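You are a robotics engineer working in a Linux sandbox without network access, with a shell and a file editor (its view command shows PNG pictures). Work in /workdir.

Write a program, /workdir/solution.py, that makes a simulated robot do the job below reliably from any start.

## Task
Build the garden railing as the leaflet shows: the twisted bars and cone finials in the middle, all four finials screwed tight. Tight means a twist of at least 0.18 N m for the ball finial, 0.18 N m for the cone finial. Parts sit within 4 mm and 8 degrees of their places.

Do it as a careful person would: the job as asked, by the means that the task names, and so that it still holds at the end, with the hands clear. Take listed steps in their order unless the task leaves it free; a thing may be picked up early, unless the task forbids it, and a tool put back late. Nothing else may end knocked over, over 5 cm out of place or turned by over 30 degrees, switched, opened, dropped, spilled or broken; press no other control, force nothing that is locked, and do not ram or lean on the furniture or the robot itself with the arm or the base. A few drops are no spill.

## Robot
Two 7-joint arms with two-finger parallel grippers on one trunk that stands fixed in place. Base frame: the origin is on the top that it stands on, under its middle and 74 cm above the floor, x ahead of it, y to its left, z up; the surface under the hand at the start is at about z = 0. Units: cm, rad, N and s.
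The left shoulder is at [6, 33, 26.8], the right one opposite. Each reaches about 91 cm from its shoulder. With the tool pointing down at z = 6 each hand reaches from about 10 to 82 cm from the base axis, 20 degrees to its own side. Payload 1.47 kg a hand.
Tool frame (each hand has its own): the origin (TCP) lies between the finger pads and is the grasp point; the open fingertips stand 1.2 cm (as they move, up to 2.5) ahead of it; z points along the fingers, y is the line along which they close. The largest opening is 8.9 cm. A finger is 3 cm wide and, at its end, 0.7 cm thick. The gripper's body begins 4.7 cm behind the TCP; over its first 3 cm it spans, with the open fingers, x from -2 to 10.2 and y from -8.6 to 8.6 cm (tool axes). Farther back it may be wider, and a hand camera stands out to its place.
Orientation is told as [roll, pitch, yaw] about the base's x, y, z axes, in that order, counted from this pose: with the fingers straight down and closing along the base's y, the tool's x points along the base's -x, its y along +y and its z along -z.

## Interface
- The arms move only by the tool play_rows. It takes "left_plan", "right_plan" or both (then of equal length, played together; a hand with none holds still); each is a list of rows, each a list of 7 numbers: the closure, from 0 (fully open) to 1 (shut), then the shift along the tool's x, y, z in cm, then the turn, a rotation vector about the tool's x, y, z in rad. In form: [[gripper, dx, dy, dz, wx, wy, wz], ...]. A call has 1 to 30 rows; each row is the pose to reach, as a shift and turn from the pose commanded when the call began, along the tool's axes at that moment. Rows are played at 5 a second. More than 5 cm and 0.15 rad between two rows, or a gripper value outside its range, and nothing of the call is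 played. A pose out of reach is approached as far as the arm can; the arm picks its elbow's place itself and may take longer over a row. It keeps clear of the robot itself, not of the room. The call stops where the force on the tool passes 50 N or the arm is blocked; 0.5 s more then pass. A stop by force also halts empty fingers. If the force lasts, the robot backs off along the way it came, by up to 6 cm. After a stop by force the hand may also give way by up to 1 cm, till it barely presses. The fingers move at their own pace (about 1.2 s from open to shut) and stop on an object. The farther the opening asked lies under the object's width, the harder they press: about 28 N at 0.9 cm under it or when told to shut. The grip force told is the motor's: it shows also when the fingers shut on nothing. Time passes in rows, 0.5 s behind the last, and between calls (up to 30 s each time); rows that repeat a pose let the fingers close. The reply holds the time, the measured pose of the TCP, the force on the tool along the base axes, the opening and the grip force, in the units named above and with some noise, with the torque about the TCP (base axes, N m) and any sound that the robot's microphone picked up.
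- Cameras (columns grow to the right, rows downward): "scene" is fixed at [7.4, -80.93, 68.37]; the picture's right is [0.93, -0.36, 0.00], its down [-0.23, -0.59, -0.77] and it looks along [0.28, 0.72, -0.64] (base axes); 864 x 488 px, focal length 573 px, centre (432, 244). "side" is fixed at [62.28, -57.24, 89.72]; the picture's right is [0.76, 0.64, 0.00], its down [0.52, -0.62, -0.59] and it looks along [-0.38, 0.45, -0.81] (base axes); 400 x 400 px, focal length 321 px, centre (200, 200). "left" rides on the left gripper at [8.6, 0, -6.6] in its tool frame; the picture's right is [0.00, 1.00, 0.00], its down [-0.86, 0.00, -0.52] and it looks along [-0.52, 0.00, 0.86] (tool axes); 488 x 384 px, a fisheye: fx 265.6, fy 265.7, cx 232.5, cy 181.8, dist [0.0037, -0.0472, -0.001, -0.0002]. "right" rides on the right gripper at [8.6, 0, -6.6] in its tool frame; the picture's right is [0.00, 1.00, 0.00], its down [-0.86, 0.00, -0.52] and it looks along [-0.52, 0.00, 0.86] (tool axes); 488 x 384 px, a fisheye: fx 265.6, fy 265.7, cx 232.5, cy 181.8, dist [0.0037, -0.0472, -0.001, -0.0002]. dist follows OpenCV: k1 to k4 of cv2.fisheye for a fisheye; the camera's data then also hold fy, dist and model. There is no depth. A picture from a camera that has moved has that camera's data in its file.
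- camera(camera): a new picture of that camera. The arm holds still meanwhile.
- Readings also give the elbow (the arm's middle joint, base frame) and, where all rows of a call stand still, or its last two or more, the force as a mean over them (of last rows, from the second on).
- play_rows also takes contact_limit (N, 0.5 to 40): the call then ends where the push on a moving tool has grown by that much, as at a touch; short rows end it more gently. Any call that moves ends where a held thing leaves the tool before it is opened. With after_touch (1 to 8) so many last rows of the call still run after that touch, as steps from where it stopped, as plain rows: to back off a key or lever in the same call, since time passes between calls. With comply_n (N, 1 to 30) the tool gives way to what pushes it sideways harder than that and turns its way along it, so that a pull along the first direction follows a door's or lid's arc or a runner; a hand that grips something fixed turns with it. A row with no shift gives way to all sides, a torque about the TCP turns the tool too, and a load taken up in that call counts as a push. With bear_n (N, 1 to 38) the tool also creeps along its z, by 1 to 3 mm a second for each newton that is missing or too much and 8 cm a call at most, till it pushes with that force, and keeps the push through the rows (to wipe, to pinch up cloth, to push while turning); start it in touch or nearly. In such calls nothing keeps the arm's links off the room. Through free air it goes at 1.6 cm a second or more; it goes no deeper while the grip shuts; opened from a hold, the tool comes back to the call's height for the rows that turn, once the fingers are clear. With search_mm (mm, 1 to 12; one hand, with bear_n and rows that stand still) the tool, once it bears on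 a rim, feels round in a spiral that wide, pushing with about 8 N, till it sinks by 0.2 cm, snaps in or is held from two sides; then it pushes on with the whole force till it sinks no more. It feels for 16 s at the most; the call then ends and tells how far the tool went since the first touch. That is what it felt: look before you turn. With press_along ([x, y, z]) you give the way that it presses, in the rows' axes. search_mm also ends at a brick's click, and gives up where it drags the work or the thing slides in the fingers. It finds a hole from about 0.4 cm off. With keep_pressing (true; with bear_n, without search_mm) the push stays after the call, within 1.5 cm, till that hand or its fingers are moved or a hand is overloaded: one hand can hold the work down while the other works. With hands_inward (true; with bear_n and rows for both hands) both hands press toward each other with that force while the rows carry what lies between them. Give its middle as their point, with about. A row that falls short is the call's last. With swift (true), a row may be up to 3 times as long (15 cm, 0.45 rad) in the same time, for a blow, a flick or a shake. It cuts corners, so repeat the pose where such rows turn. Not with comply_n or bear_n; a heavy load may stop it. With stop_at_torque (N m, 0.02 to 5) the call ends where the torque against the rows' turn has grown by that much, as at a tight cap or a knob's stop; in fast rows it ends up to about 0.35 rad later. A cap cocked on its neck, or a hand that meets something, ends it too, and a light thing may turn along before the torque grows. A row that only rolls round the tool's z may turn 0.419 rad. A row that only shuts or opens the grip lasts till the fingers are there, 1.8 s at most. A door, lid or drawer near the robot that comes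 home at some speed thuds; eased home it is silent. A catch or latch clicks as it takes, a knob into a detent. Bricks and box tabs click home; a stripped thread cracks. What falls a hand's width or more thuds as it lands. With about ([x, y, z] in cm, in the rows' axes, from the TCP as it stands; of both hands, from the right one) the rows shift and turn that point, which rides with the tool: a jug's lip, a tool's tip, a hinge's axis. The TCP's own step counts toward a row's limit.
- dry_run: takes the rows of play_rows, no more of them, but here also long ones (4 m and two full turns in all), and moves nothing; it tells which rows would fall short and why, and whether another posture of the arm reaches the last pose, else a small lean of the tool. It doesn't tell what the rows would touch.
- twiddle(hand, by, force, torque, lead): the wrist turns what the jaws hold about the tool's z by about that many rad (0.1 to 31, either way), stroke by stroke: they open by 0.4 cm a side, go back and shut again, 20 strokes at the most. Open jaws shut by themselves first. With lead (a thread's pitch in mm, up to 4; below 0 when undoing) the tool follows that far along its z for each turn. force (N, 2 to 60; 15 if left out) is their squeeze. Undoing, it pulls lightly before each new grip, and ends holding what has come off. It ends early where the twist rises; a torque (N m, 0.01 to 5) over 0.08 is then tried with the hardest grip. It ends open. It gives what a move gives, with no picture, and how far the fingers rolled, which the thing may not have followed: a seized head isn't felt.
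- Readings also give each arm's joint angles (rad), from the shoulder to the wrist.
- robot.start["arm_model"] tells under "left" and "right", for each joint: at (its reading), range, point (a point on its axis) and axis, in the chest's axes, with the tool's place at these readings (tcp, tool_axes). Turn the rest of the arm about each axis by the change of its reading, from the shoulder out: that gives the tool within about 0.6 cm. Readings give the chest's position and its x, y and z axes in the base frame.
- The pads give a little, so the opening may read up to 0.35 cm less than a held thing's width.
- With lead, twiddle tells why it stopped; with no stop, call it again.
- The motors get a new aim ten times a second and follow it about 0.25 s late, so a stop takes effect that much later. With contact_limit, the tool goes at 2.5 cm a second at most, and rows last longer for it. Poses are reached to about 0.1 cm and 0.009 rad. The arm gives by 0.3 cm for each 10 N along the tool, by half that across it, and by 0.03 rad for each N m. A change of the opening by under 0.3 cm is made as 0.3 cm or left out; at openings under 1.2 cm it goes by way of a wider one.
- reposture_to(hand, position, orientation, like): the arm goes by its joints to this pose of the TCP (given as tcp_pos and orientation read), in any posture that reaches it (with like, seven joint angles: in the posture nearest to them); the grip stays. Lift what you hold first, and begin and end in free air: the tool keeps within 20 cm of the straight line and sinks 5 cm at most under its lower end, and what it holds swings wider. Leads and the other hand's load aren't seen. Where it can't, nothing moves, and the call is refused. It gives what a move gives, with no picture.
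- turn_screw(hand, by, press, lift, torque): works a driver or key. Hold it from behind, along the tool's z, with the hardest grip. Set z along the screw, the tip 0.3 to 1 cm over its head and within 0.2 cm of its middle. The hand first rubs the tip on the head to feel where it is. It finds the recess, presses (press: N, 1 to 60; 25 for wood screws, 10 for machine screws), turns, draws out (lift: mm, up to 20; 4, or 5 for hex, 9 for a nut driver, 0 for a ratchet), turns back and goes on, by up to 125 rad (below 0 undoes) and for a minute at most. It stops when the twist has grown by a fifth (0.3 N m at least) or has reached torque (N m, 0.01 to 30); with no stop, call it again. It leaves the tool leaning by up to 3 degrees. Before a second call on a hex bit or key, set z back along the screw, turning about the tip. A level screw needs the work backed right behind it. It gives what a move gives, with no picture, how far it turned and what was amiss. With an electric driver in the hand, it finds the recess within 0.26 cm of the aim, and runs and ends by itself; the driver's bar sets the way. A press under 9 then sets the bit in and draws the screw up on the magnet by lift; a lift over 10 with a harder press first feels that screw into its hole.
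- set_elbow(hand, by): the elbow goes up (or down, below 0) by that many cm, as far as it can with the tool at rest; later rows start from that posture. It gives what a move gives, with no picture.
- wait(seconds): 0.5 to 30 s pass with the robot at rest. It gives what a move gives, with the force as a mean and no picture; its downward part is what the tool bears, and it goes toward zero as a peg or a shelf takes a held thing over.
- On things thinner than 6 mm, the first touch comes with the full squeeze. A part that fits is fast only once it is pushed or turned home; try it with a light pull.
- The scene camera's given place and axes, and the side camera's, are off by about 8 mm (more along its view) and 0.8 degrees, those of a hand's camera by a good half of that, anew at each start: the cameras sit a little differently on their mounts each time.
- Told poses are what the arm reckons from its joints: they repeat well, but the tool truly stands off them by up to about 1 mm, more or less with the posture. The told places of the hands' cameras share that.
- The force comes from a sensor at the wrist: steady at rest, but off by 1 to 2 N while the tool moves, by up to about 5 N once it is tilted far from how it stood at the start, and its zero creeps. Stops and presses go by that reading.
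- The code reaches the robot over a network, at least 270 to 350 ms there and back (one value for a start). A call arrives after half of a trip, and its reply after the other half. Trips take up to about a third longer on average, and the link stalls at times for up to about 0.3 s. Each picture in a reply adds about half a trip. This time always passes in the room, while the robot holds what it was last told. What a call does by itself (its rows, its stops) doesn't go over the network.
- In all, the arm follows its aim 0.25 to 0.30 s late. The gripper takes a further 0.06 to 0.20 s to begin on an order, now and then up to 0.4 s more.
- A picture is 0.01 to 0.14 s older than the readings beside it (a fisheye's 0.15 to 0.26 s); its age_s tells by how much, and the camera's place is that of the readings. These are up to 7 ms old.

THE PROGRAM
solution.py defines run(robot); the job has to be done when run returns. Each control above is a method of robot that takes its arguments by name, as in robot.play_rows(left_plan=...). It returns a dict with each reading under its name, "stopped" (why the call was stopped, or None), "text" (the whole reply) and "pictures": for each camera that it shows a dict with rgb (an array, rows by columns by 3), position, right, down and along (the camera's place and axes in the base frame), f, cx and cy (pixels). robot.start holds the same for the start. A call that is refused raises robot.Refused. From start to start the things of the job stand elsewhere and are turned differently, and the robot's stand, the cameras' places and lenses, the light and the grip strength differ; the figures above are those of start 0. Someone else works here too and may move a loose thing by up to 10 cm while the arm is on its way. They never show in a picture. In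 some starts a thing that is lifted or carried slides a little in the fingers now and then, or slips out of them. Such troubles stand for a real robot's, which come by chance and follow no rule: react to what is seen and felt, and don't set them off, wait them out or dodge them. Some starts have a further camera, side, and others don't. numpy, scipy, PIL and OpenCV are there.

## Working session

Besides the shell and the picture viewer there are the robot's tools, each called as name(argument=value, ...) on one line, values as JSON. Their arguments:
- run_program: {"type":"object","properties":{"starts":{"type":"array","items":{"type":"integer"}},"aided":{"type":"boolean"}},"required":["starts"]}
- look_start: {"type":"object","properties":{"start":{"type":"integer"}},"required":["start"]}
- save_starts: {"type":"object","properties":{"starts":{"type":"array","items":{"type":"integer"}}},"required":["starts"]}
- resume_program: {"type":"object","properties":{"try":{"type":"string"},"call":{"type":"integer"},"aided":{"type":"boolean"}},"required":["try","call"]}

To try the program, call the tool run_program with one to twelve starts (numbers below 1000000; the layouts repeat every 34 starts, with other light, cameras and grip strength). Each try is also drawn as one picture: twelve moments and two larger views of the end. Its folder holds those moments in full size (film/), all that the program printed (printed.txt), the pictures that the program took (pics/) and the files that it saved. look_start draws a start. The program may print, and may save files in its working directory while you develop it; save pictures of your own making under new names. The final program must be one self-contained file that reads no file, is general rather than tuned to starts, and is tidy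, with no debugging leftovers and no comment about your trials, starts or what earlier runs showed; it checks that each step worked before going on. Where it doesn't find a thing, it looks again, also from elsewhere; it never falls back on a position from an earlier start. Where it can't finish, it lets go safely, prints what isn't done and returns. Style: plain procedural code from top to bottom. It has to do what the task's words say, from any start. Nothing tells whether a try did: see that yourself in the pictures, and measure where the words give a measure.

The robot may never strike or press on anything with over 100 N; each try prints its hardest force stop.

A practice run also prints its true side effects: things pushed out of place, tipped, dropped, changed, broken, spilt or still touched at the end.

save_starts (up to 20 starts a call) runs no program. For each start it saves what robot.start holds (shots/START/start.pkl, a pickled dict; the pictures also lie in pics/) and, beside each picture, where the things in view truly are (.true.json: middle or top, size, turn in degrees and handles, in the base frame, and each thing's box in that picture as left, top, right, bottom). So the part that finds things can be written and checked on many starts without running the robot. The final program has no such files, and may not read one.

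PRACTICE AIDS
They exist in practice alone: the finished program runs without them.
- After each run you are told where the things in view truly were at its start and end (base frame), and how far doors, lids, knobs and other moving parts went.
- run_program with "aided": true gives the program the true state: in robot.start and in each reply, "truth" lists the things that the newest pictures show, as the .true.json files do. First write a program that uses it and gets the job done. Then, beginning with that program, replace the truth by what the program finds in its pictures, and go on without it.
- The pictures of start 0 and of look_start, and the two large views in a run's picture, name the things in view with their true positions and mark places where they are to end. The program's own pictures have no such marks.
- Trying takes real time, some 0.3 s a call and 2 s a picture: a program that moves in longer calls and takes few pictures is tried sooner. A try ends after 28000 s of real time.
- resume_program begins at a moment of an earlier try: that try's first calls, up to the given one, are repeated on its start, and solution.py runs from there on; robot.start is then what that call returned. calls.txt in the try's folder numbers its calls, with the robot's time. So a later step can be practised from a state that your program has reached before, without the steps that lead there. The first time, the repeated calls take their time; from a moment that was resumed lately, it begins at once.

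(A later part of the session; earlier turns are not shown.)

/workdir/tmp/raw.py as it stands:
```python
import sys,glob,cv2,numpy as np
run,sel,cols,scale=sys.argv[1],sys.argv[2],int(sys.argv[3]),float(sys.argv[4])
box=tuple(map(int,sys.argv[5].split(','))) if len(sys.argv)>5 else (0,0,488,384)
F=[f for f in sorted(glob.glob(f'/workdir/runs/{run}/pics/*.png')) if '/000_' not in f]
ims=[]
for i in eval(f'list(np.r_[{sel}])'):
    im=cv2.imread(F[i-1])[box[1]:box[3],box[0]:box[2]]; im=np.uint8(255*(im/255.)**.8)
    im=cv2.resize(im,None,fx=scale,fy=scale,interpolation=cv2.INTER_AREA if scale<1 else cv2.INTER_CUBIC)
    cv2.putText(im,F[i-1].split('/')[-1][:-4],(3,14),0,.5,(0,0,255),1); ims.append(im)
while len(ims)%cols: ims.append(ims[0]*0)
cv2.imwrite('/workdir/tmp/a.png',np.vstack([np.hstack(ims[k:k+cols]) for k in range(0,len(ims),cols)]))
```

View /workdir/tmp/a.png

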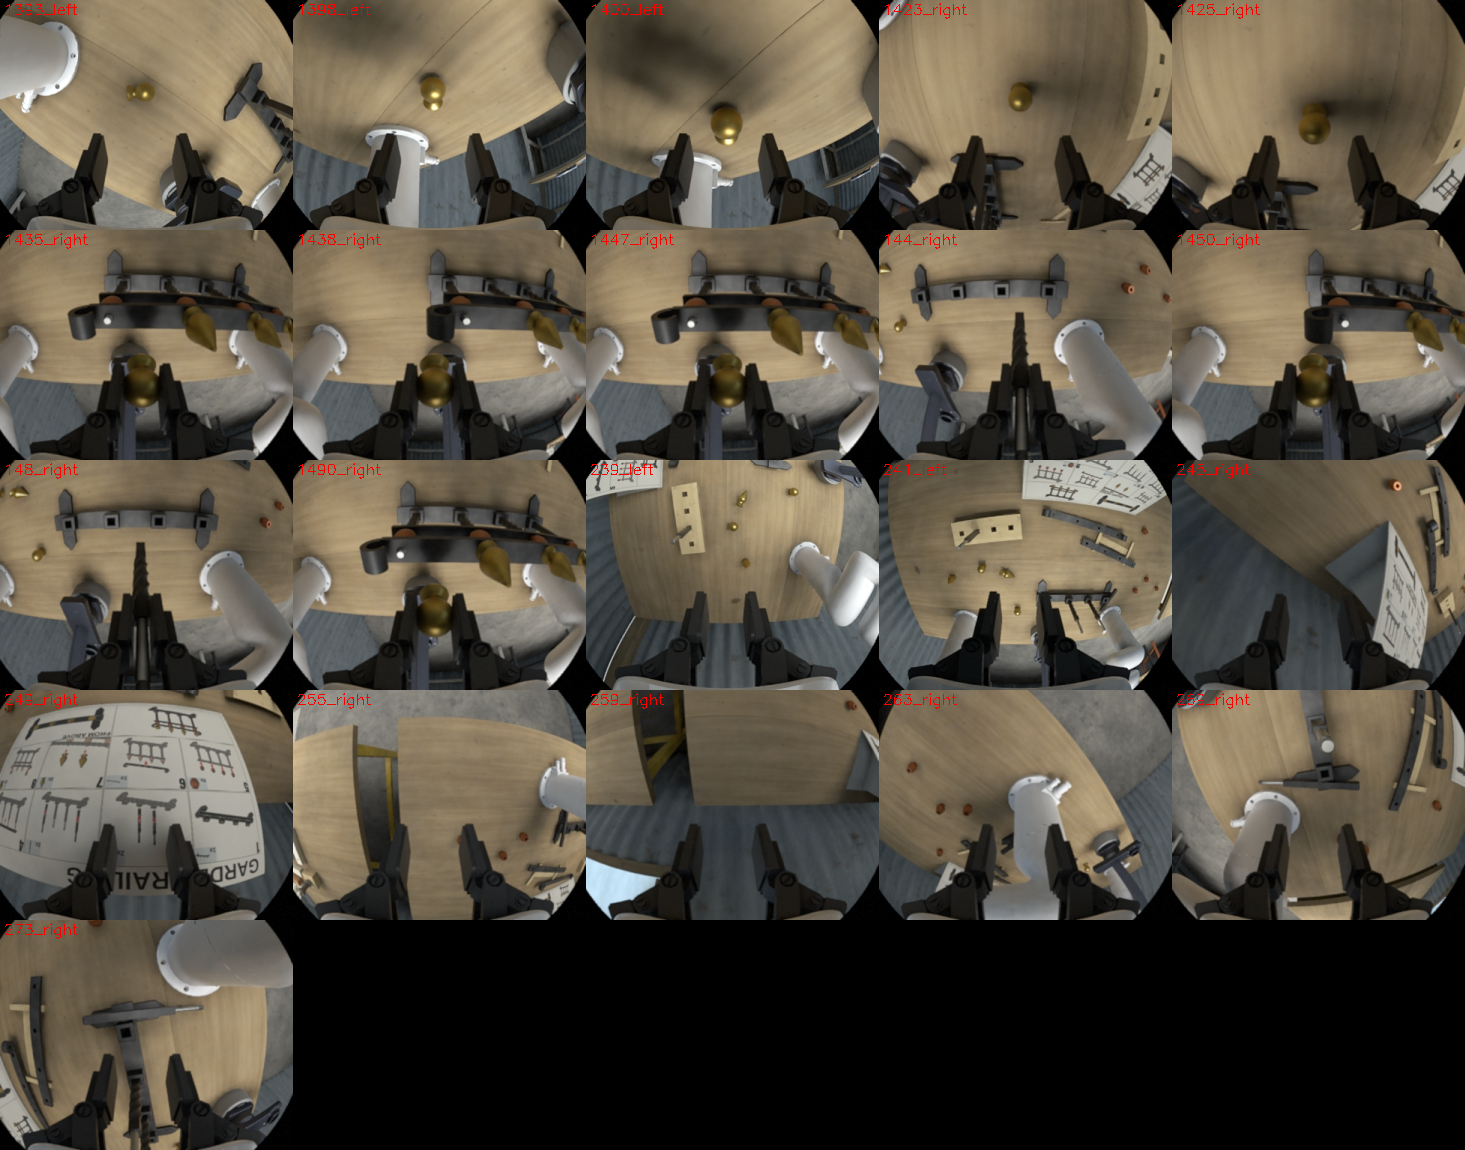

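```bash
cd /workdir; sed -i "s|sorted(glob.glob(f'/workdir/runs/{run}/pics/\*.png'))|sorted(glob.glob(f'/workdir/runs/{run}/pics/*.png'),key=lambda f:int(f.split('/')[-1].split('_')[0]))|" tmp/raw.py; python3 tmp/raw.py 024_start401 "88:99,123:128" 4 0.75
```

```text
(no output)
```

View /workdir/tmp/a.png

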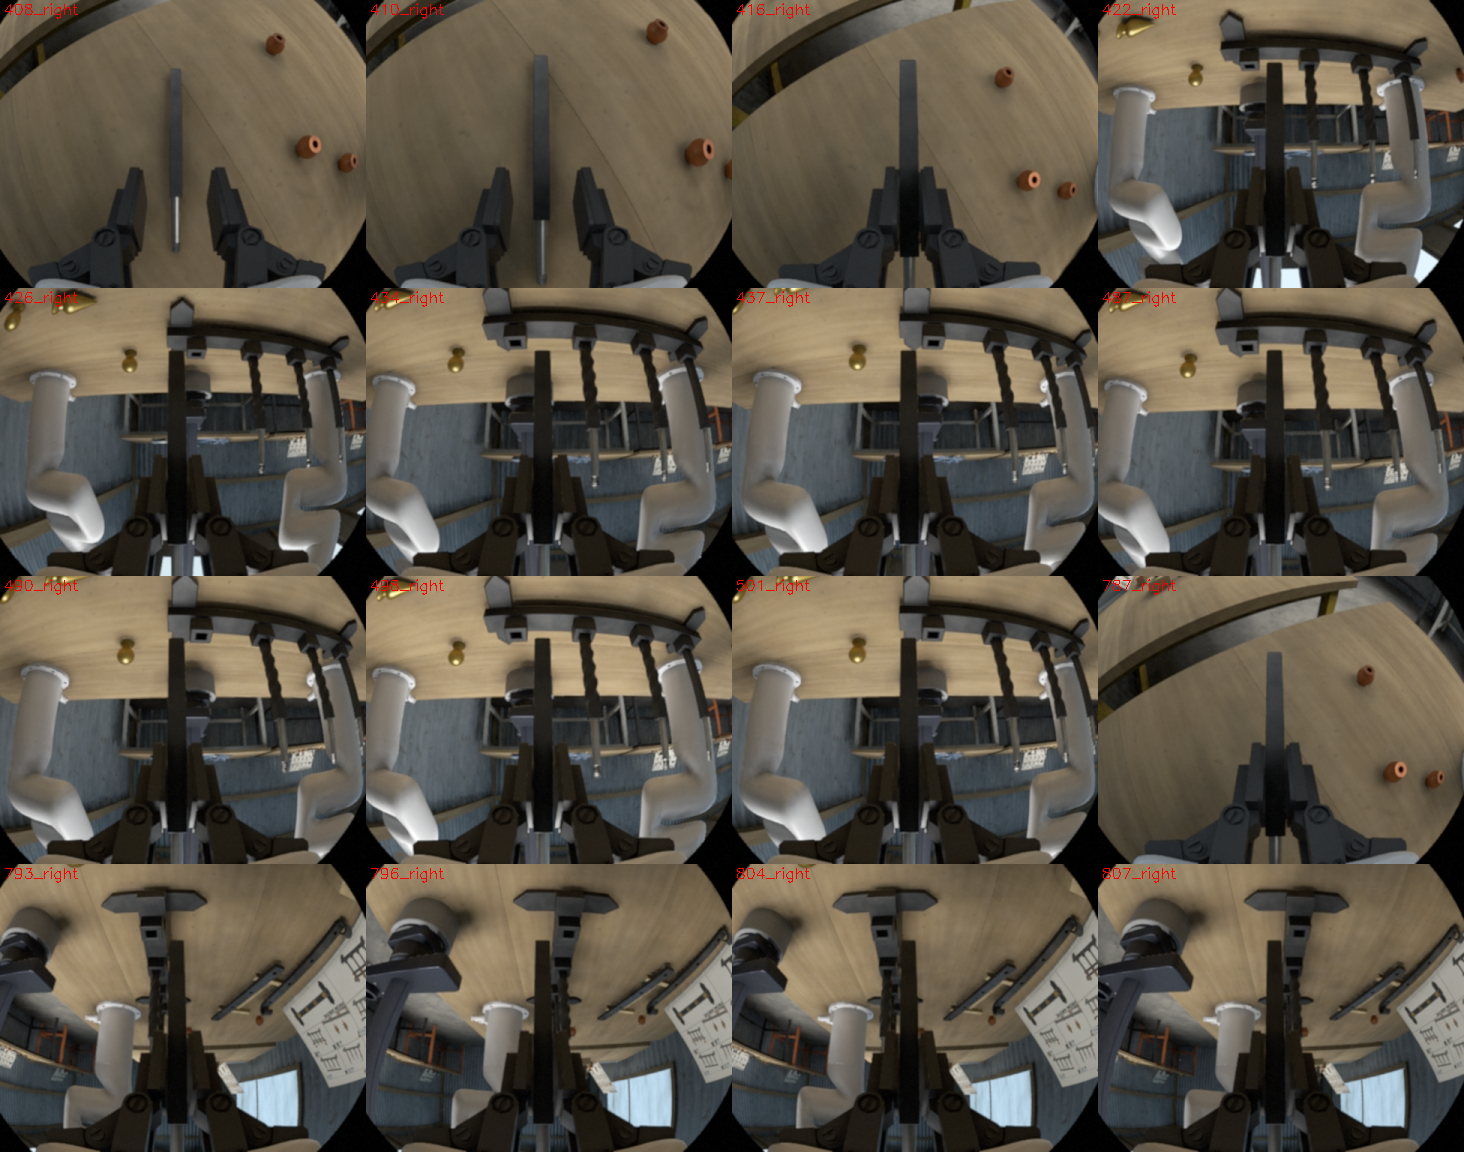

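```bash
cd /workdir; python3 tmp/raw.py 024_start406 "63:71,96:104" 4 0.75; cp tmp/a.png tmp/b.png; python3 - <<EOF
L=[l.split() for l in open('runs/024_start407/calls.txt')]
n=0
for l in L:
    if l[3]=='camera':
        n+=1
        if 2040<float(l[1])<2560: print(f"{n}@{float(l[1]):.0f}",end=' ')
EOF
sed -n 790,875p runs/024_start407/calls.txt | awk '{printf "%s:%s:%s ",$1,$2,substr($4,1,4)}'; head -30 dev/e10.py
```

```text
120@2060 121@2094 122@2098 123@2130 124@2135 125@2146 126@2150 127@2194 128@2198 129@2217 130@2222 131@2240 132@2245 133@2299 134@2304 135@2327 136@2330 137@2334 138@2337 139@2342 140@2346 141@2349 142@2353 143@2362 144@2370 145@2393 146@2397 147@2428 148@2433 149@2446 150@2449 151@2484 152@2487 153@2502 154@2508 155@2525 156@2530 790:2185.0:repo 791:2186.6:play 792:2189.3:repo 793:2191.3:repo 794:2191.7:dry_ 795:2193.6:play 796:2194.0:came 797:2197.1:play 798:2197.5:came 799:2199.6:play 800:2201.3:play 801:2203.0:play 802:2205.2:play 803:2207.6:play 804:2212.7:repo 805:2213.8:play 806:2214.2:dry_ 807:2215.3:play 808:2216.6:wait 809:2217.1:came 810:2220.6:play 811:2221.9:wait 812:2222.3:came 813:2224.4:play 814:2226.1:play 815:2229.4:play 816:2231.3:play 817:2233.6:play 818:2235.2:play 819:2237.8:play 820:2239.2:wait 821:2239.5:came 822:2243.0:play 823:2244.4:wait 824:2244.8:came 825:2246.9:play 826:2248.7:play 827:2252.0:play 828:2254.4:play 829:2272.1:play 830:2293.8:twid 831:2295.5:play 832:2297.0:play 833:2299.1:repo 834:2299.4:came 835:2303.2:repo 836:2303.5:came 837:2305.2:play 838:2307.3:repo 839:2307.7:dry_ 840:2312.2:play 841:2313.4:play 842:2315.0:play 843:2316.7:play 844:2318.6:play 845:2320.3:play 846:2322.4:play 847:2326.2:repo 848:2326.6:came 849:2329.4:repo 850:2329.8:came 851:2333.1:repo 852:2333.6:came 853:2336.9:repo 854:2337.3:came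 855:2339.3:repo 856:2342.2:repo 857:2342.5:came 858:2345.4:repo 859:2345.8:came 860:2349.0:repo 861:2349.3:came 862:2352.7:repo 863:2353.1:came 864:2361.4:repo 865:2361.7:came 866:2363.9:play 867:2368.5:repo 868:2370.2:play 869:2370.5:came 870:2388.9:play 871:2391.4:repo 872:2391.8:dry_ 873:2393.0:play 874:2393.4:came 875:2396.6:play 

# ---- experiment: lay bars along the foot
import os
_put, _take = put, take
START = int(os.getcwd().split("start")[-1]) if "start" in os.getcwd() else 0
LAID = set()
def put(hold, x):
    if START < 1000 or x in LAID or x not in (-4, 12):
        return _put(hold, x)
    LAID.add(x)
    options = []
    for spin, side, (at, way) in product(spins(4), (1, -1), ((-9, 1), (9, -1), (11, -1), (-11, 1))):
        tool = foot() @ pose((at, side * (2.55 + 0.2 * (START % 2)), 1.2), turn((0, 0.25 * way, 0)) @ turn((0, 0, spin))) @ inverse(hold["held"])
        if abs(tool[:3, 1] @ foot()[:3, 0]) < 0.3:
            options.append({"path": [raised(tool, 9), tool], "cost": abs(at) / 3})
    option = carry(hold, options)
    slide(hold["hand"], option["path"][-1], step=1, contact_limit=5)
    debug("DROP", hold["kind"])
    set_gap(hold["hand"], 3); pause(2); slide(hold["hand"], raised(S["aim"][hold["hand"]], 9)); set_gap(hold["hand"], 0)
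    check_hold()
def take(thing, plan):
    if time.time() - DEV["t0"] > 4200 or START >= 1000 and thing["kind"] not in BARS: raise Stuck("dev time")
    return _take(thing, plan)
_find_missing = find_missing
def find_missing(views, earlier=()):
    things = _find_missing(views, earlier)
    for thing in things:
        if len(built()) + DEV.get("n", 0): tr(thing["kind"], thing["pose"][:3, 3])
    return things
```

View /workdir/tmp/b.png

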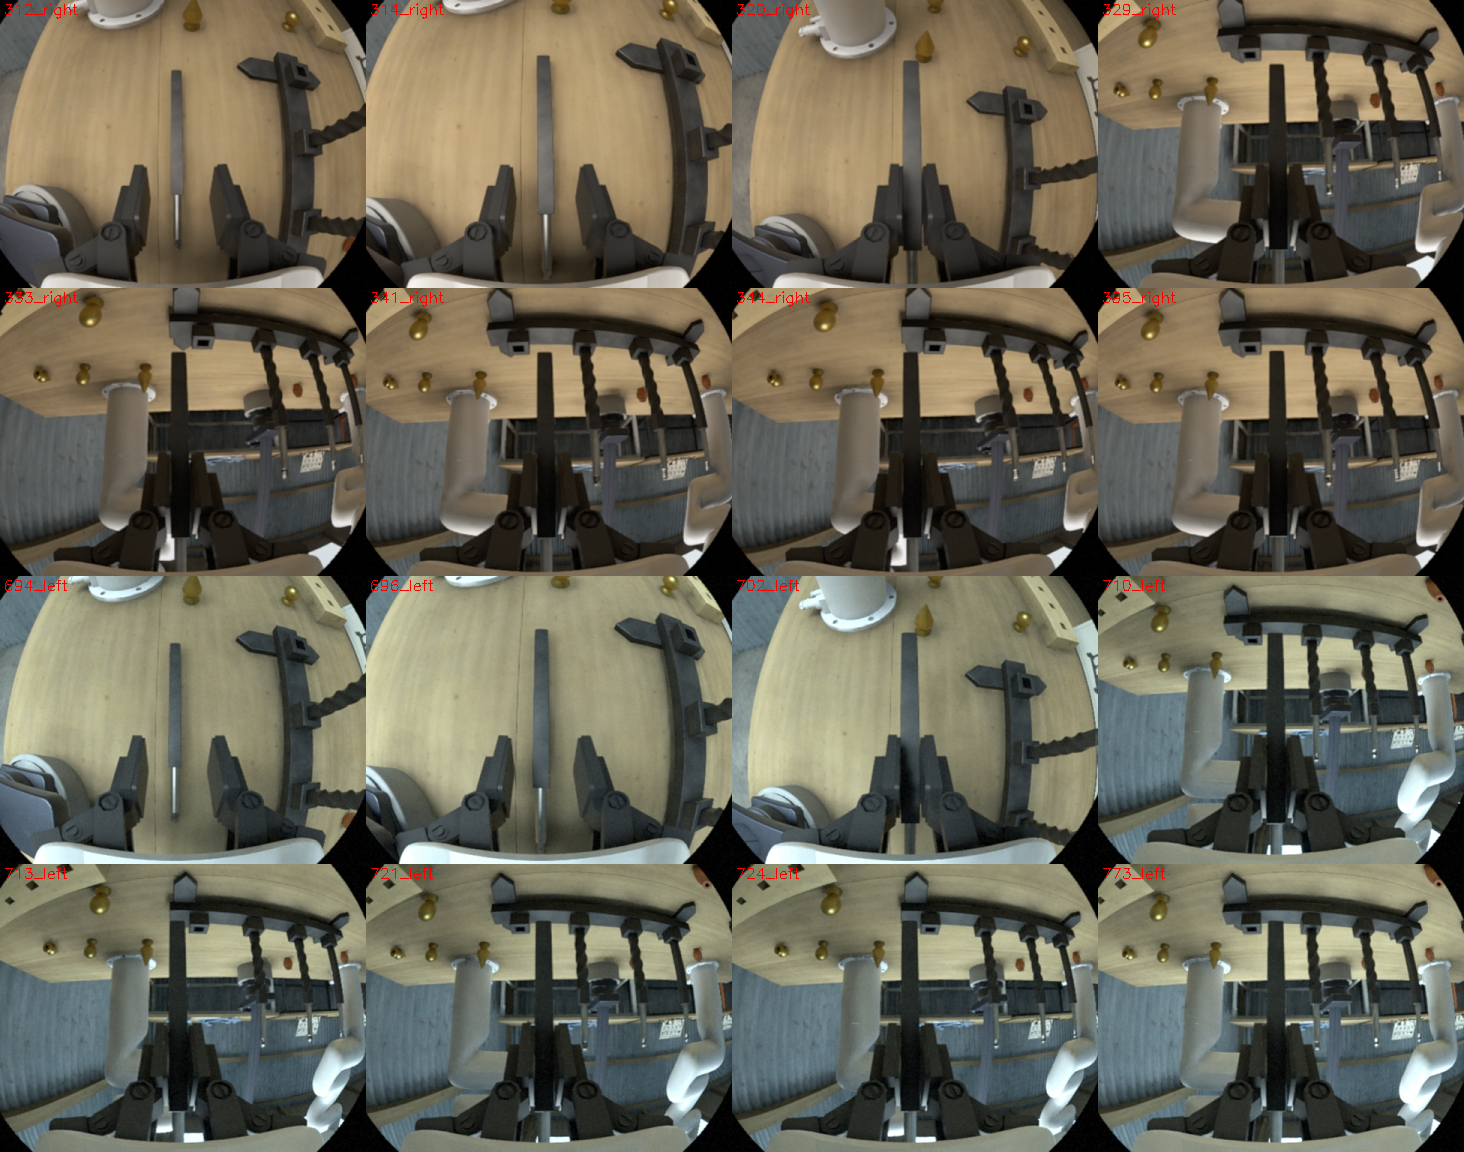

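```bash
cd /workdir; python3 - <<'EOF'
import glob,re
for f in sorted(glob.glob('runs/0[12]*/log.txt')):
    if int(f[5:8])<16: continue
    T=open(f).read().split('\n'); 
    idx=[i for i,l in enumerate(T) if 'PLAN' in l]+[len(T)]
    for a,b in zip(idx,idx[1:]):
        l=T[a]
        if ('plain' in l or 'twisted' in l) and float(l.split()[-1])>1 and 'rough' not in l and 'drag' not in l:
            seg=T[a:b]; ins=[s for s in seg if '] in ' in s]
            if ins: print(f[5:-8],a,l[:70],'| tries',len(ins),re.findall(r'\[[^\]]*\]',ins[0])[2])
EOF
```

```text
Traceback (most recent call last):
  File "<stdin>", line 8, in <module>
ValueError: could not convert string to float: ']'
```

```bash
cd /workdir; cat > tmp/lb.py <<'EOF'
import glob,re,sys
for f in sorted(glob.glob(sys.argv[1])):
    T=open(f).read().split('\n'); 
    idx=[i for i,l in enumerate(T) if 'PLAN' in l]+[len(T)]
    for a,b in zip(idx,idx[1:]):
        l=T[a]
        if ('plain' in l or 'twisted' in l) and not l.endswith(']') and float(l.split()[-1])>1 and 'rough' not in l and 'drag' not in l:
            seg=T[a:b]; ins=[s for s in seg if '] in ' in s]
            if ins: print(f[5:-8],a,l[:60],'| tries',len(ins),re.findall(r'\[[^\]]*\]',ins[0])[2])
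EOF
python3 tmp/lb.py 'runs/0[12]*/log.txt'
```

```text
Traceback (most recent call last):
  File "/workdir/tmp/lb.py", line 9, in <module>
    if ins: print(f[5:-8],a,l[:60],'| tries',len(ins),re.findall(r'\[[^\]]*\]',ins[0])[2])
                                                      ~~~~~~~~~~~~~~~~~~~~~~~~~~~~~~~~^^^
IndexError: list index out of range
```

```bash
cd /workdir; sed -i "s|re.findall(r'\\\\\[\[^\\\\\]\]\*\\\\\]',ins\[0\])\[2\]|ins[0][:90]|" tmp/lb.py; tail -1 tmp/lb.py; python3 tmp/lb.py 'runs/0[12]*/log.txt' | cut -c1-190
```

```text
            if ins: print(f[5:-8],a,l[:60],'| tries',len(ins),ins[0][:90])
018_start216 631 [1319 p144] PLAN plain 12.0 left 5.5 0   [36.1   14.048  0.6 | tries 11 [1437 p156] in place straight 0.8
018_start216 716 [1510 p162] PLAN plain 12.0 right 5.6 0   [36.159 14.094  0. | tries 11 [1567 p171] in place straight 0.8
018_start216 883 [1827 p200] PLAN plain 12.0 right 6.2 0   [30.021 -2.395  0. | tries 17 [1920 p206] in 0.00 [29.52, 18.82, 15.37] [0.009, -0.776, 3.032] F [-0.4, -2.1, 1.3] gap 1
018_start216 1111 [2349 p235] PLAN plain 12.0 left 5.6 0   [30.01  -2.327  0.6 | tries 12 [2401 p245] in place straight 0.8
018_start216 1147 [2412 p247] PLAN plain 12.0 left 5.6 0   [30.012 -2.344  0.6 | tries 12 [2514 p259] in place straight 0.8
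018_start216 1196 [2525 p261] PLAN plain 12.0 left 5.6 0   [30.048 -2.337  0.6 | tries 12 [2625 p273] in place straight 0.8
018_start219 178 [462 p55] PLAN twisted 4.0 right 7.0 0   [25.83   4.325  0.7 | tries 12 [528 p65] in place scrolled 0.8
018_start222 971 [1458 p124] PLAN twisted 4.0 right 6.0 0   [ 43.66  -28.837  | tries 12 [1548 p134] in place plain 0.27
019_start1043 348 [860 p109] PLAN twisted 4.0 right 7.0 0   [ 34.027 -68.46    | tries 2 [941 p115] in 0.01 [27.25, -15.17, 18.48] [-0.003, -0.733, -1.642] F [1.7, -0.3, 0.2] gap 
019_start1044 309 [764 p102] PLAN twisted 4.0 right 6.4 0   [45.914 33.966  0. | tries 1 [858 p108] in 0.01 [33.79, -12.63, 18.2] [0.0, -1.024, 1.534] F [0.1, -0.5, 0.3] gap 1.21
019_start242 549 [1568 p188] PLAN twisted 4.0 left 5.0 0   [ 27.305 -16.666   | tries 13 [1651 p194] in -0.84 [24.47, -7.91, 17.64] [0.0, -0.705, -3.137] F [-0.6, 0.4, -2.9] gap 1
020_start268 378 [1106 p93] PLAN plain 12.0 right 7.0 0   [ 29.983 -67.895    | tries 10 [1165 p103] in place scrolled 0.79
020_start268 409 [1181 p105] PLAN plain 12.0 right 7.0 0   [ 28.699 -67.405   | tries 55 [1257 p112] in 0.07 [26.14, -0.01, 15.51] [0.005, -0.766, 3.14] F [0.7, -1.3, -0.1] gap 1.
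020_start268 697 [1872 p138] PLAN plain 12.0 right 6.5 0   [ 28.826 -67.388   | tries 3 [1947 p145] in -0.01 [25.72, 0.04, 15.66] [0.002, -0.56, -3.14] F [0.7, -0.9, -0.3] gap 1.
022_start316 161 [579 p65] PLAN plain 12.0 right 6.8 0   [37.967  9.51   0.6  | tries 5 [649 p72] in 0.02 [26.09, 10.09, 15.36] [0.009, -0.77, 3.133] F [0.2, -1.1, 0.2] gap 1.2
022_start321 320 [1039 p113] PLAN plain 12.0 left 5.7 0   [46.529 53.932  0.6 | tries 9 [1116 p120] in -0.03 [14.82, -1.87, 15.57] [-0.002, -0.557, -1.789] F [1.0, -0.4, 1.2] gap
```

```bash
cd /workdir; sed -n 410,480p runs/020_start268/log.txt | cut -c1-170; grep "TRUE twisted\|TRUE plain" runs/020_start268/log.txt | awk '{$1="";$2="";print}' | uniq | tail -8
```

```text
[1181 p105] PLAN plain 12.0 right 7.0 0   [ 28.699 -67.405   0.6  ] 1.57
[1192 p106] refit plain [ 0.112  0.041 -0.   ] 1.57 0.9 0.74 []
[1195 p107] refit plain [-0.015  0.003  0.   ] 1.57 0.9 0.69 []
[1195 p107]    TRUE plain bar [32.6, -58.7, 0.6] [0.0, 1.2] -153.0 90
[1201 p107] grip [33.16, -57.61, 2.98] [0.0, 0.803, 1.157] F [0.4, -1.0, -0.6] gap 1.2
[1206 p108] held plain 5 0.71 [-0.01  0.02 -0.    0.    0.13  0.  ]
[1219 p110] held plain 5 0.97 [ 0.06 -0.03  0.   -0.   -0.12  0.  ]
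[1219 p110] railing [-0.035 -0.187] 0.63
[1230 p110] over [-0.051  0.025]
[1232 p110] MOVE [26.12, -0.98, 15.39] [-0.002, -0.785, -3.138] F [0.7, -1.0, -0.4] gap 1.2
[1232 p110] gauge 0.12 [ 0.7 -1.  -0.4]
[1245 p112] held plain 5 0.98 [ 0.01 -0.02  0.    0.   -0.02  0.  ]
[1245 p112] railing [0.016 0.02 ] 0.68
[1255 p112] over [-0.046  0.005]
[1257 p112] MOVE [26.14, -0.01, 15.51] [0.005, -0.766, 3.14] F [0.7, -1.3, -0.1] gap 1.2
[1257 p112]    TRUE plain bar [23.6, 0.0, 14.1] [4.6, 23.6] -180.0 2
[1257 p112] in 0.07 [26.14, -0.01, 15.51] [0.005, -0.766, 3.14] F [0.7, -1.3, -0.1] gap 1.2
[1258 p112] hop [0.05 0.  ]
[1263 p112] over [ 0.007 -0.059]
[1265 p112] MOVE [25.98, 0.0, 15.51] [-0.003, -0.757, -3.138] F [0.7, -0.8, -0.1] gap 1.2
[1265 p112]    TRUE plain bar [23.5, 0.0, 14.1] [4.6, 23.6] -180.0 2
[1265 p112] in 0.05 [25.98, 0.0, 15.51] [-0.003, -0.757, -3.138] F [0.7, -0.8, -0.1] gap 1.2
[1266 p112] hop [0.   0.05]
[1271 p112] over [-0.053  0.052]
[1273 p112] MOVE [26.17, -0.21, 15.52] [-0.004, -0.768, -3.138] F [0.9, -0.9, -0.1] gap 1.2
[1273 p112]    TRUE plain bar [23.7, -0.2, 14.1] [4.6, 23.7] -180.0 3
[1273 p112] in 0.09 [26.17, -0.21, 15.52] [-0.004, -0.768, -3.138] F [0.9, -0.9, -0.1] gap 1.2
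[1274 p112] hop [0.075 0.025]
[1279 p112] over [0.03  0.066]
[1281 p112] MOVE [25.87, -0.15, 15.55] [-0.002, -0.756, -3.138] F [0.8, -0.8, -0.2] gap 1.2
[1281 p112]    TRUE plain bar [23.4, -0.2, 14.1] [4.6, 23.6] -180.0 2
[1281 p112] in 0.09 [25.87, -0.15, 15.55] [-0.002, -0.756, -3.138] F [0.8, -0.8, -0.2] gap 1.2
[1282 p112] hop [ 0.075 -0.05 ]
[1287 p112] over [0.05  0.051]
[1289 p112] MOVE [25.99, -0.08, 15.51] [-0.003, -0.766, -3.138] F [0.6, -1.0, -0.2] gap 1.2
[1289 p112]    TRUE plain bar [23.5, -0.1, 14.1] [4.6, 23.6] -180.0 2
[1289 p112] in 0.07 [25.99, -0.08, 15.51] [-0.003, -0.766, -3.138] F [0.6, -1.0, -0.2] gap 1.2
[1290 p112] hop [-0.025  0.075]
[1295 p112] over [ 0.    -0.023]
[1297 p112] MOVE [26.09, -0.14, 15.52] [-0.002, -0.766, -3.138] F [0.7, -1.2, -1.4] gap 1.2
[1297 p112]    TRUE plain bar [23.6, -0.1, 14.1] [4.6, 23.6] -180.0 2
[1297 p112] in 0.08 [26.09, -0.14, 15.52] [-0.002, -0.766, -3.138] F [0.7, -1.2, -1.4] gap 1.2
[1298 p112] hop [-0.125 -0.05 ]
[1302 p112] over [-0.03   0.005]
[1305 p112] MOVE [26.25, -0.04, 15.37] [-0.004, -0.763, -3.129] F [0.9, -0.8, -2.3] gap 1.2
[1305 p112]    TRUE plain bar [23.8, 0.0, 14.0] [4.4, 23.5] -179.0 2
[1305 p112] in -0.07 [26.25, -0.04, 15.37] [-0.004, -0.763, -3.129] F [0.9, -0.8, -2.3] gap 1.2
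[1306 p112] hop [-0.125  0.05 ]
[1311 p112] over [ 0.098 -0.008]
[1313 p112] MOVE [26.16, -0.16, 15.51] [-0.004, -0.763, -3.138] F [0.7, -0.9, -2.2] gap 1.2
[1313 p112]    TRUE plain bar [23.7, -0.1, 14.1] [4.6, 23.6] -180.0 2
[1313 p112] in 0.07 [26.16, -0.16, 15.51] [-0.004, -0.763, -3.138] F [0.7, -0.9, -2.2] gap 1.2
[1314 p112] hop [-0.05  -0.125]
[1319 p112] over [0.016 0.01 ]
[1321 p112] MOVE [26.06, 0.12, 15.56] [0.005, -0.756, 3.14] F [0.7, -1.2, -0.2] gap 1.2
[1321 p112]    TRUE plain bar [23.6, 0.1, 14.1] [4.6, 23.6] -180.0 2
[1321 p112] in 0.10 [26.06, 0.12, 15.56] [0.005, -0.756, 3.14] F [0.7, -1.2, -0.2] gap 1.2
[1334 p114] held plain 5 1.0 [-0.01 -0.02  0.   -0.    0.02  0.  ]
[1334 p114] railing [0.005 0.016] 0.68
[1344 p114] over [-0.007 -0.044]
[1346 p114] MOVE [26.08, -0.97, 15.5] [-0.007, -0.782, -3.138] F [0.5, -1.1, -0.2] gap 1.2
[1346 p114] gauge 0.1 [ 0.5 -1.1 -0.2]
[1360 p116] held plain 5 0.97 [0.02 0.01 0.   0.   0.01 0.  ]
[1360 p116] railing [ 0.007 -0.041] 0.67
[1370 p116] over [-0.098 -0.01 ]
[1372 p116] MOVE [26.16, -0.04, 15.45] [0.001, -0.789, 3.14] F [0.8, -1.6, 0.0] gap 1.2
[1372 p116]    TRUE plain bar [23.6, 0.0, 14.1] [4.6, 23.6] -180.0 3
[1372 p116] in -0.03 [26.16, -0.04, 15.45] [0.001, -0.789, 3.14] F [0.8, -1.6, 0.0] gap 1.2
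[1374 p116] hop [0.05 0.  ]
[1378 p116] over [-0.017  0.03 ]
[1381 p116] MOVE [26.06, -0.0, 15.45] [0.002, -0.789, -3.135] F [0.6, -1.3, -0.4] gap 1.2
  TRUE plain bar [23.5, -0.2, 14.1] [4.6, 23.6] -179.0 4
  TRUE plain bar [23.5, -0.2, 14.1] [4.6, 23.7] -180.0 5
  TRUE plain bar [23.6, 0.0, 14.1] [4.6, 23.6] -180.0 5
  TRUE plain bar [32.7, -58.7, 0.6] [0.0, 1.2] -113.0 90
  TRUE plain bar [23.6, 0.0, 14.1] [4.6, 23.6] -180.0 1
  TRUE plain bar [23.5, 0.0, 14.1] [4.6, 23.6] -180.0 1
  TRUE plain bar [23.4, 0.0, 13.3] [3.8, 22.8] -180.0 1
  TRUE plain bar [23.5, 0.0, 10.7] [1.2, 20.2] -180.0 0
```

```bash
cd /workdir; sed -n 321,385p runs/022_start321/log.txt | cut -c1-150; echo; sed -n 162,205p runs/022_start316/log.txt | cut -c1-150
```

```text
[1039 p113] PLAN plain 12.0 left 5.7 0   [46.529 53.932  0.6  ] 1.57
[1048 p114] refit plain [ 0.108  0.126 -0.   ] 1.57 0.94 0.64 []
[1051 p115] refit plain [-0.045 -0.14  -0.   ] 1.57 0.98 0.55 []
[1051 p115]    TRUE plain bar [41.7, 45.8, 0.6] [0.0, 1.2] -31.0 90
[1058 p115] grip [40.95, 44.58, 2.77] [0.002, 1.002, -2.112] F [0.0, -0.9, 2.1] gap 1.2
[1062 p116] held plain 5 0.95 [-0.   -0.06  0.   -0.    0.01  0.  ]
[1079 p118] held plain 5 0.97 [-0.    0.02  0.    0.   -0.01 -0.  ]
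[1079 p118] railing [ 0.174 -0.045] 0.67
[1089 p118] over [0.023 0.011]
[1092 p118] MOVE [15.63, -2.05, 15.58] [0.007, -0.566, -1.803] F [1.1, -0.4, 1.1] gap 1.2
[1092 p118] gauge 0.07 [ 1.1 -0.4  1.1]
[1103 p120] held plain 5 0.99 [-0.    0.    0.   -0.   -0.01 -0.  ]
[1103 p120] railing [-0.007 -0.005] 0.7
[1114 p120] over [ 0.002 -0.022]
[1116 p120] MOVE [14.82, -1.87, 15.57] [-0.002, -0.557, -1.789] F [1.0, -0.4, 1.2] gap 1.2
[1116 p120]    TRUE plain bar [14.5, -3.9, 14.1] [4.6, 23.6] -12.0 1
[1116 p120] in -0.03 [14.82, -1.87, 15.57] [-0.002, -0.557, -1.789] F [1.0, -0.4, 1.2] gap 1.2
[1117 p120] hop [-0.05  0.  ]
[1122 p120] over [-0.023  0.025]
[1125 p120] MOVE [14.7, -1.78, 15.6] [0.014, -0.553, -1.806] F [1.1, -0.4, 1.2] gap 1.2
[1125 p120]    TRUE plain bar [14.4, -3.8, 14.1] [4.6, 23.7] -13.0 1
[1125 p120] in -0.01 [14.7, -1.78, 15.6] [0.014, -0.553, -1.806] F [1.1, -0.4, 1.2] gap 1.2
[1126 p120] hop [ 0.025 -0.1  ]
[1131 p120] over [-0.016  0.045]
[1133 p120] MOVE [14.66, -1.83, 15.7] [0.005, -0.558, -1.792] F [1.1, -0.2, 1.3] gap 1.2
[1133 p120]    TRUE plain bar [14.3, -3.9, 14.1] [4.6, 23.6] -12.0 1
[1133 p120] in 0.10 [14.66, -1.83, 15.7] [0.005, -0.558, -1.792] F [1.1, -0.2, 1.3] gap 1.2
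[1134 p120] hop [-0.025  0.125]
[1139 p120] over [-0.018  0.097]
[1141 p120] MOVE [14.93, -1.83, 15.7] [0.007, -0.558, -1.794] F [1.1, -0.2, 0.9] gap 1.2
[1141 p120]    TRUE plain bar [14.6, -3.9, 14.1] [4.6, 23.7] -12.0 1
[1141 p120] in 0.10 [14.93, -1.83, 15.7] [0.007, -0.558, -1.794] F [1.1, -0.2, 0.9] gap 1.2
[1142 p120] hop [-0.05  -0.125]
[1147 p120] over [-0.022 -0.002]
[1148 p120] MOVE [14.64, -1.74, 15.78] [0.007, -0.556, -1.801] F [1.3, -0.5, 0.8] gap 1.2
[1148 p120]    TRUE plain bar [14.3, -3.8, 14.1] [4.6, 23.7] -13.0 1
[1148 p120] in 0.18 [14.64, -1.74, 15.78] [0.007, -0.556, -1.801] F [1.3, -0.5, 0.8] gap 1.2
[1150 p120] hop [-0.075  0.075]
[1155 p120] over [ 0.005 -0.03 ]
[1157 p120] MOVE [14.86, -1.84, 15.78] [0.0, -0.55, -1.799] F [1.1, -0.8, 0.9] gap 1.2
[1157 p120]    TRUE plain bar [14.5, -3.9, 14.1] [4.6, 23.6] -13.0 1
[1157 p120] in 0.17 [14.86, -1.84, 15.78] [0.0, -0.55, -1.799] F [1.1, -0.8, 0.9] gap 1.2
[1158 p120] hop [0.075 0.075]
[1163 p120] over [-0.043  0.034]
[1164 p120] MOVE [14.87, -1.88, 15.78] [0.007, -0.555, -1.794] F [1.4, -0.6, 1.3] gap 1.2
[1164 p120]    TRUE plain bar [14.5, -4.0, 14.1] [4.6, 23.6] -12.0 1
[1164 p120] in 0.18 [14.87, -1.88, 15.78] [0.007, -0.555, -1.794] F [1.4, -0.6, 1.3] gap 1.2
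[1166 p120] hop [-0.175  0.   ]
[1171 p120] over [0.06  0.076]
[1172 p120] MOVE [14.83, -1.69, 15.8] [0.007, -0.555, -1.794] F [1.1, -0.5, 1.1] gap 1.2
[1172 p120]    TRUE plain bar [14.5, -3.8, 14.1] [4.6, 23.7] -12.0 1
[1172 p120] in 0.20 [14.83, -1.69, 15.8] [0.007, -0.555, -1.794] F [1.1, -0.5, 1.1] gap 1.2
[1174 p120] hop [0.175 0.   ]
[1179 p120] over [-0.011 -0.066]
[1183 p120]    TRUE plain bar [14.3, -4.1, 13.1] [3.6, 22.6] -12.0 1
[1183 p120] in -0.81 [14.67, -2.02, 14.79] [0.009, -0.558, -1.796] F [1.1, -1.2, -0.9] gap 1.2
[1186 p120] MOVE [14.67, -2.03, 12.39] [0.009, -0.558, -1.796] F [1.5, -0.6, 0.8] gap 1.2
[1186 p120] down 0.19 [14.67, -2.03, 12.39] [0.009, -0.558, -1.796] F [1.5, -0.6, 0.8] gap 1.2
[1192 p121] railing [-0.013 -0.022] 0.95
[1192 p121] check plain [(np.float64(-0.05), 0.83), (np.float64(0.92), 0.48), (np.float64(1.34), 0.45), (np.float64(1.92), 0.44), (np.float64(2.81), 0
[1192 p121]    TRUE plain bar [14.4, -4.0, 10.7] [1.2, 20.2] -13.0 0
[1192 p121] PLAN straight 0.0 right 6.1 0   [ 37.606 -37.384   1.245] 0.0
[1196 p121] parked left True
[1203 p122] refit straight [ 0.022  0.05  -0.015] 0.0 0.88 0.82 []
[1206 p123] refit straight [ 0.046 -0.002  0.042] 0.0 0.94 0.84 []

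[579 p65] PLAN plain 12.0 right 6.8 0   [37.967  9.51   0.6  ] 1.57
[587 p66] refit plain [ 0.031 -0.095 -0.   ] 1.57 0.6 0.66 []
[590 p67] refit plain [ 0.007  0.007 -0.   ] 1.57 0.6 0.66 []
[590 p67]    TRUE plain bar [38.0, -0.1, 0.6] [0.0, 1.2] 180.0 90
[596 p67] grip [37.97, -1.26, 2.94] [-0.004, 0.8, -1.574] F [1.2, -0.2, 0.8] gap 1.2
[601 p68] held plain 5 0.87 [-0.02  0.    0.   -0.   -0.01  0.  ]
[614 p70] held plain 5 0.88 [-0.01 -0.02  0.   -0.    0.01  0.  ]
[614 p70] railing [-0.033 -0.139] 0.68
[623 p70] over [-0.021  0.03 ]
[626 p70] MOVE [25.96, 9.1, 15.35] [-0.004, -0.766, -3.136] F [0.3, -1.1, 0.0] gap 1.2
[626 p70] gauge 0.04 [ 0.3 -1.1  0. ]
[637 p72] held plain 5 0.76 [-0.   -0.01  0.    0.   -0.    0.  ]
[637 p72] railing [ 0.002 -0.018] 0.7
[647 p72] over [-0.059 -0.003]
[649 p72] MOVE [26.09, 10.09, 15.36] [0.009, -0.77, 3.133] F [0.2, -1.1, 0.2] gap 1.2
[649 p72]    TRUE plain bar [23.8, 10.1, 14.1] [4.6, 23.6] 90.0 0
[649 p72] in 0.02 [26.09, 10.09, 15.36] [0.009, -0.77, 3.133] F [0.2, -1.1, 0.2] gap 1.2
[650 p72] hop [0.05 0.  ]
[655 p72] over [-0.067  0.005]
[657 p72] MOVE [25.97, 10.0, 15.36] [-0.005, -0.763, -3.14] F [0.2, -0.5, -0.1] gap 1.2
[657 p72]    TRUE plain bar [23.7, 10.0, 14.1] [4.6, 23.6] 90.0 1
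[657 p72] in 0.00 [25.97, 10.0, 15.36] [-0.005, -0.763, -3.14] F [0.2, -0.5, -0.1] gap 1.2
[658 p72] hop [0.  0.1]
[663 p72] over [0.039 0.035]
[665 p72] MOVE [25.97, 9.98, 15.36] [0.009, -0.768, -3.142] F [0.2, -1.0, 0.4] gap 1.2
[665 p72]    TRUE plain bar [23.6, 9.9, 14.1] [4.6, 23.6] 90.0 0
[665 p72] in 0.01 [25.97, 9.98, 15.36] [0.009, -0.768, -3.142] F [0.2, -1.0, 0.4] gap 1.2
[666 p72] hop [-0.075  0.1  ]
[671 p72] over [0.027 0.03 ]
[673 p72] MOVE [26.07, 9.89, 15.38] [-0.003, -0.761, -3.142] F [0.6, -0.3, 0.4] gap 1.2
[673 p72]    TRUE plain bar [23.7, 9.9, 14.1] [4.6, 23.6] 90.0 1
[673 p72] in 0.02 [26.07, 9.89, 15.38] [-0.003, -0.761, -3.142] F [0.6, -0.3, 0.4] gap 1.2
[674 p72] hop [0.1 0. ]
[679 p72] over [-0.051 -0.005]
[682 p72] MOVE [25.91, 10.03, 15.14] [-0.002, -0.77, 3.142] F [0.0, -0.9, -1.1] gap 1.2
[684 p72]    TRUE plain bar [23.6, 10.0, 13.3] [3.8, 22.9] 90.0 0
[684 p72] in -0.77 [25.91, 9.96, 14.57] [-0.002, -0.772, 3.142] F [-0.1, -0.4, -1.4] gap 1.2
[688 p72] MOVE [25.9, 10.02, 11.95] [0.0, -0.773, 3.142] F [-0.4, -0.8, 0.6] gap 1.2
[688 p72] down 0.02 [25.9, 10.02, 11.95] [0.0, -0.773, 3.142] F [-0.4, -0.8, 0.6] gap 1.2
[694 p73] railing [-0.021  0.086] 0.91
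[694 p73] check plain [(np.float64(0.04), 0.9), (np.float64(0.67), 0.59), (np.float64(1.37), 0.43), (np.float64(2.18), 0.38), (np.float64(3.09), 0.31)
[694 p73]    TRUE plain bar [23.5, 10.0, 10.7] [1.2, 20.2] 90.0 0
[694 p73] PLAN straight 0.0 right 6.8 0   [ 36.038 -25.797   1.22 ] 0.0
[701 p74] refit straight [0.011 0.106 0.116] 0.0 0.91 0.83 []
```

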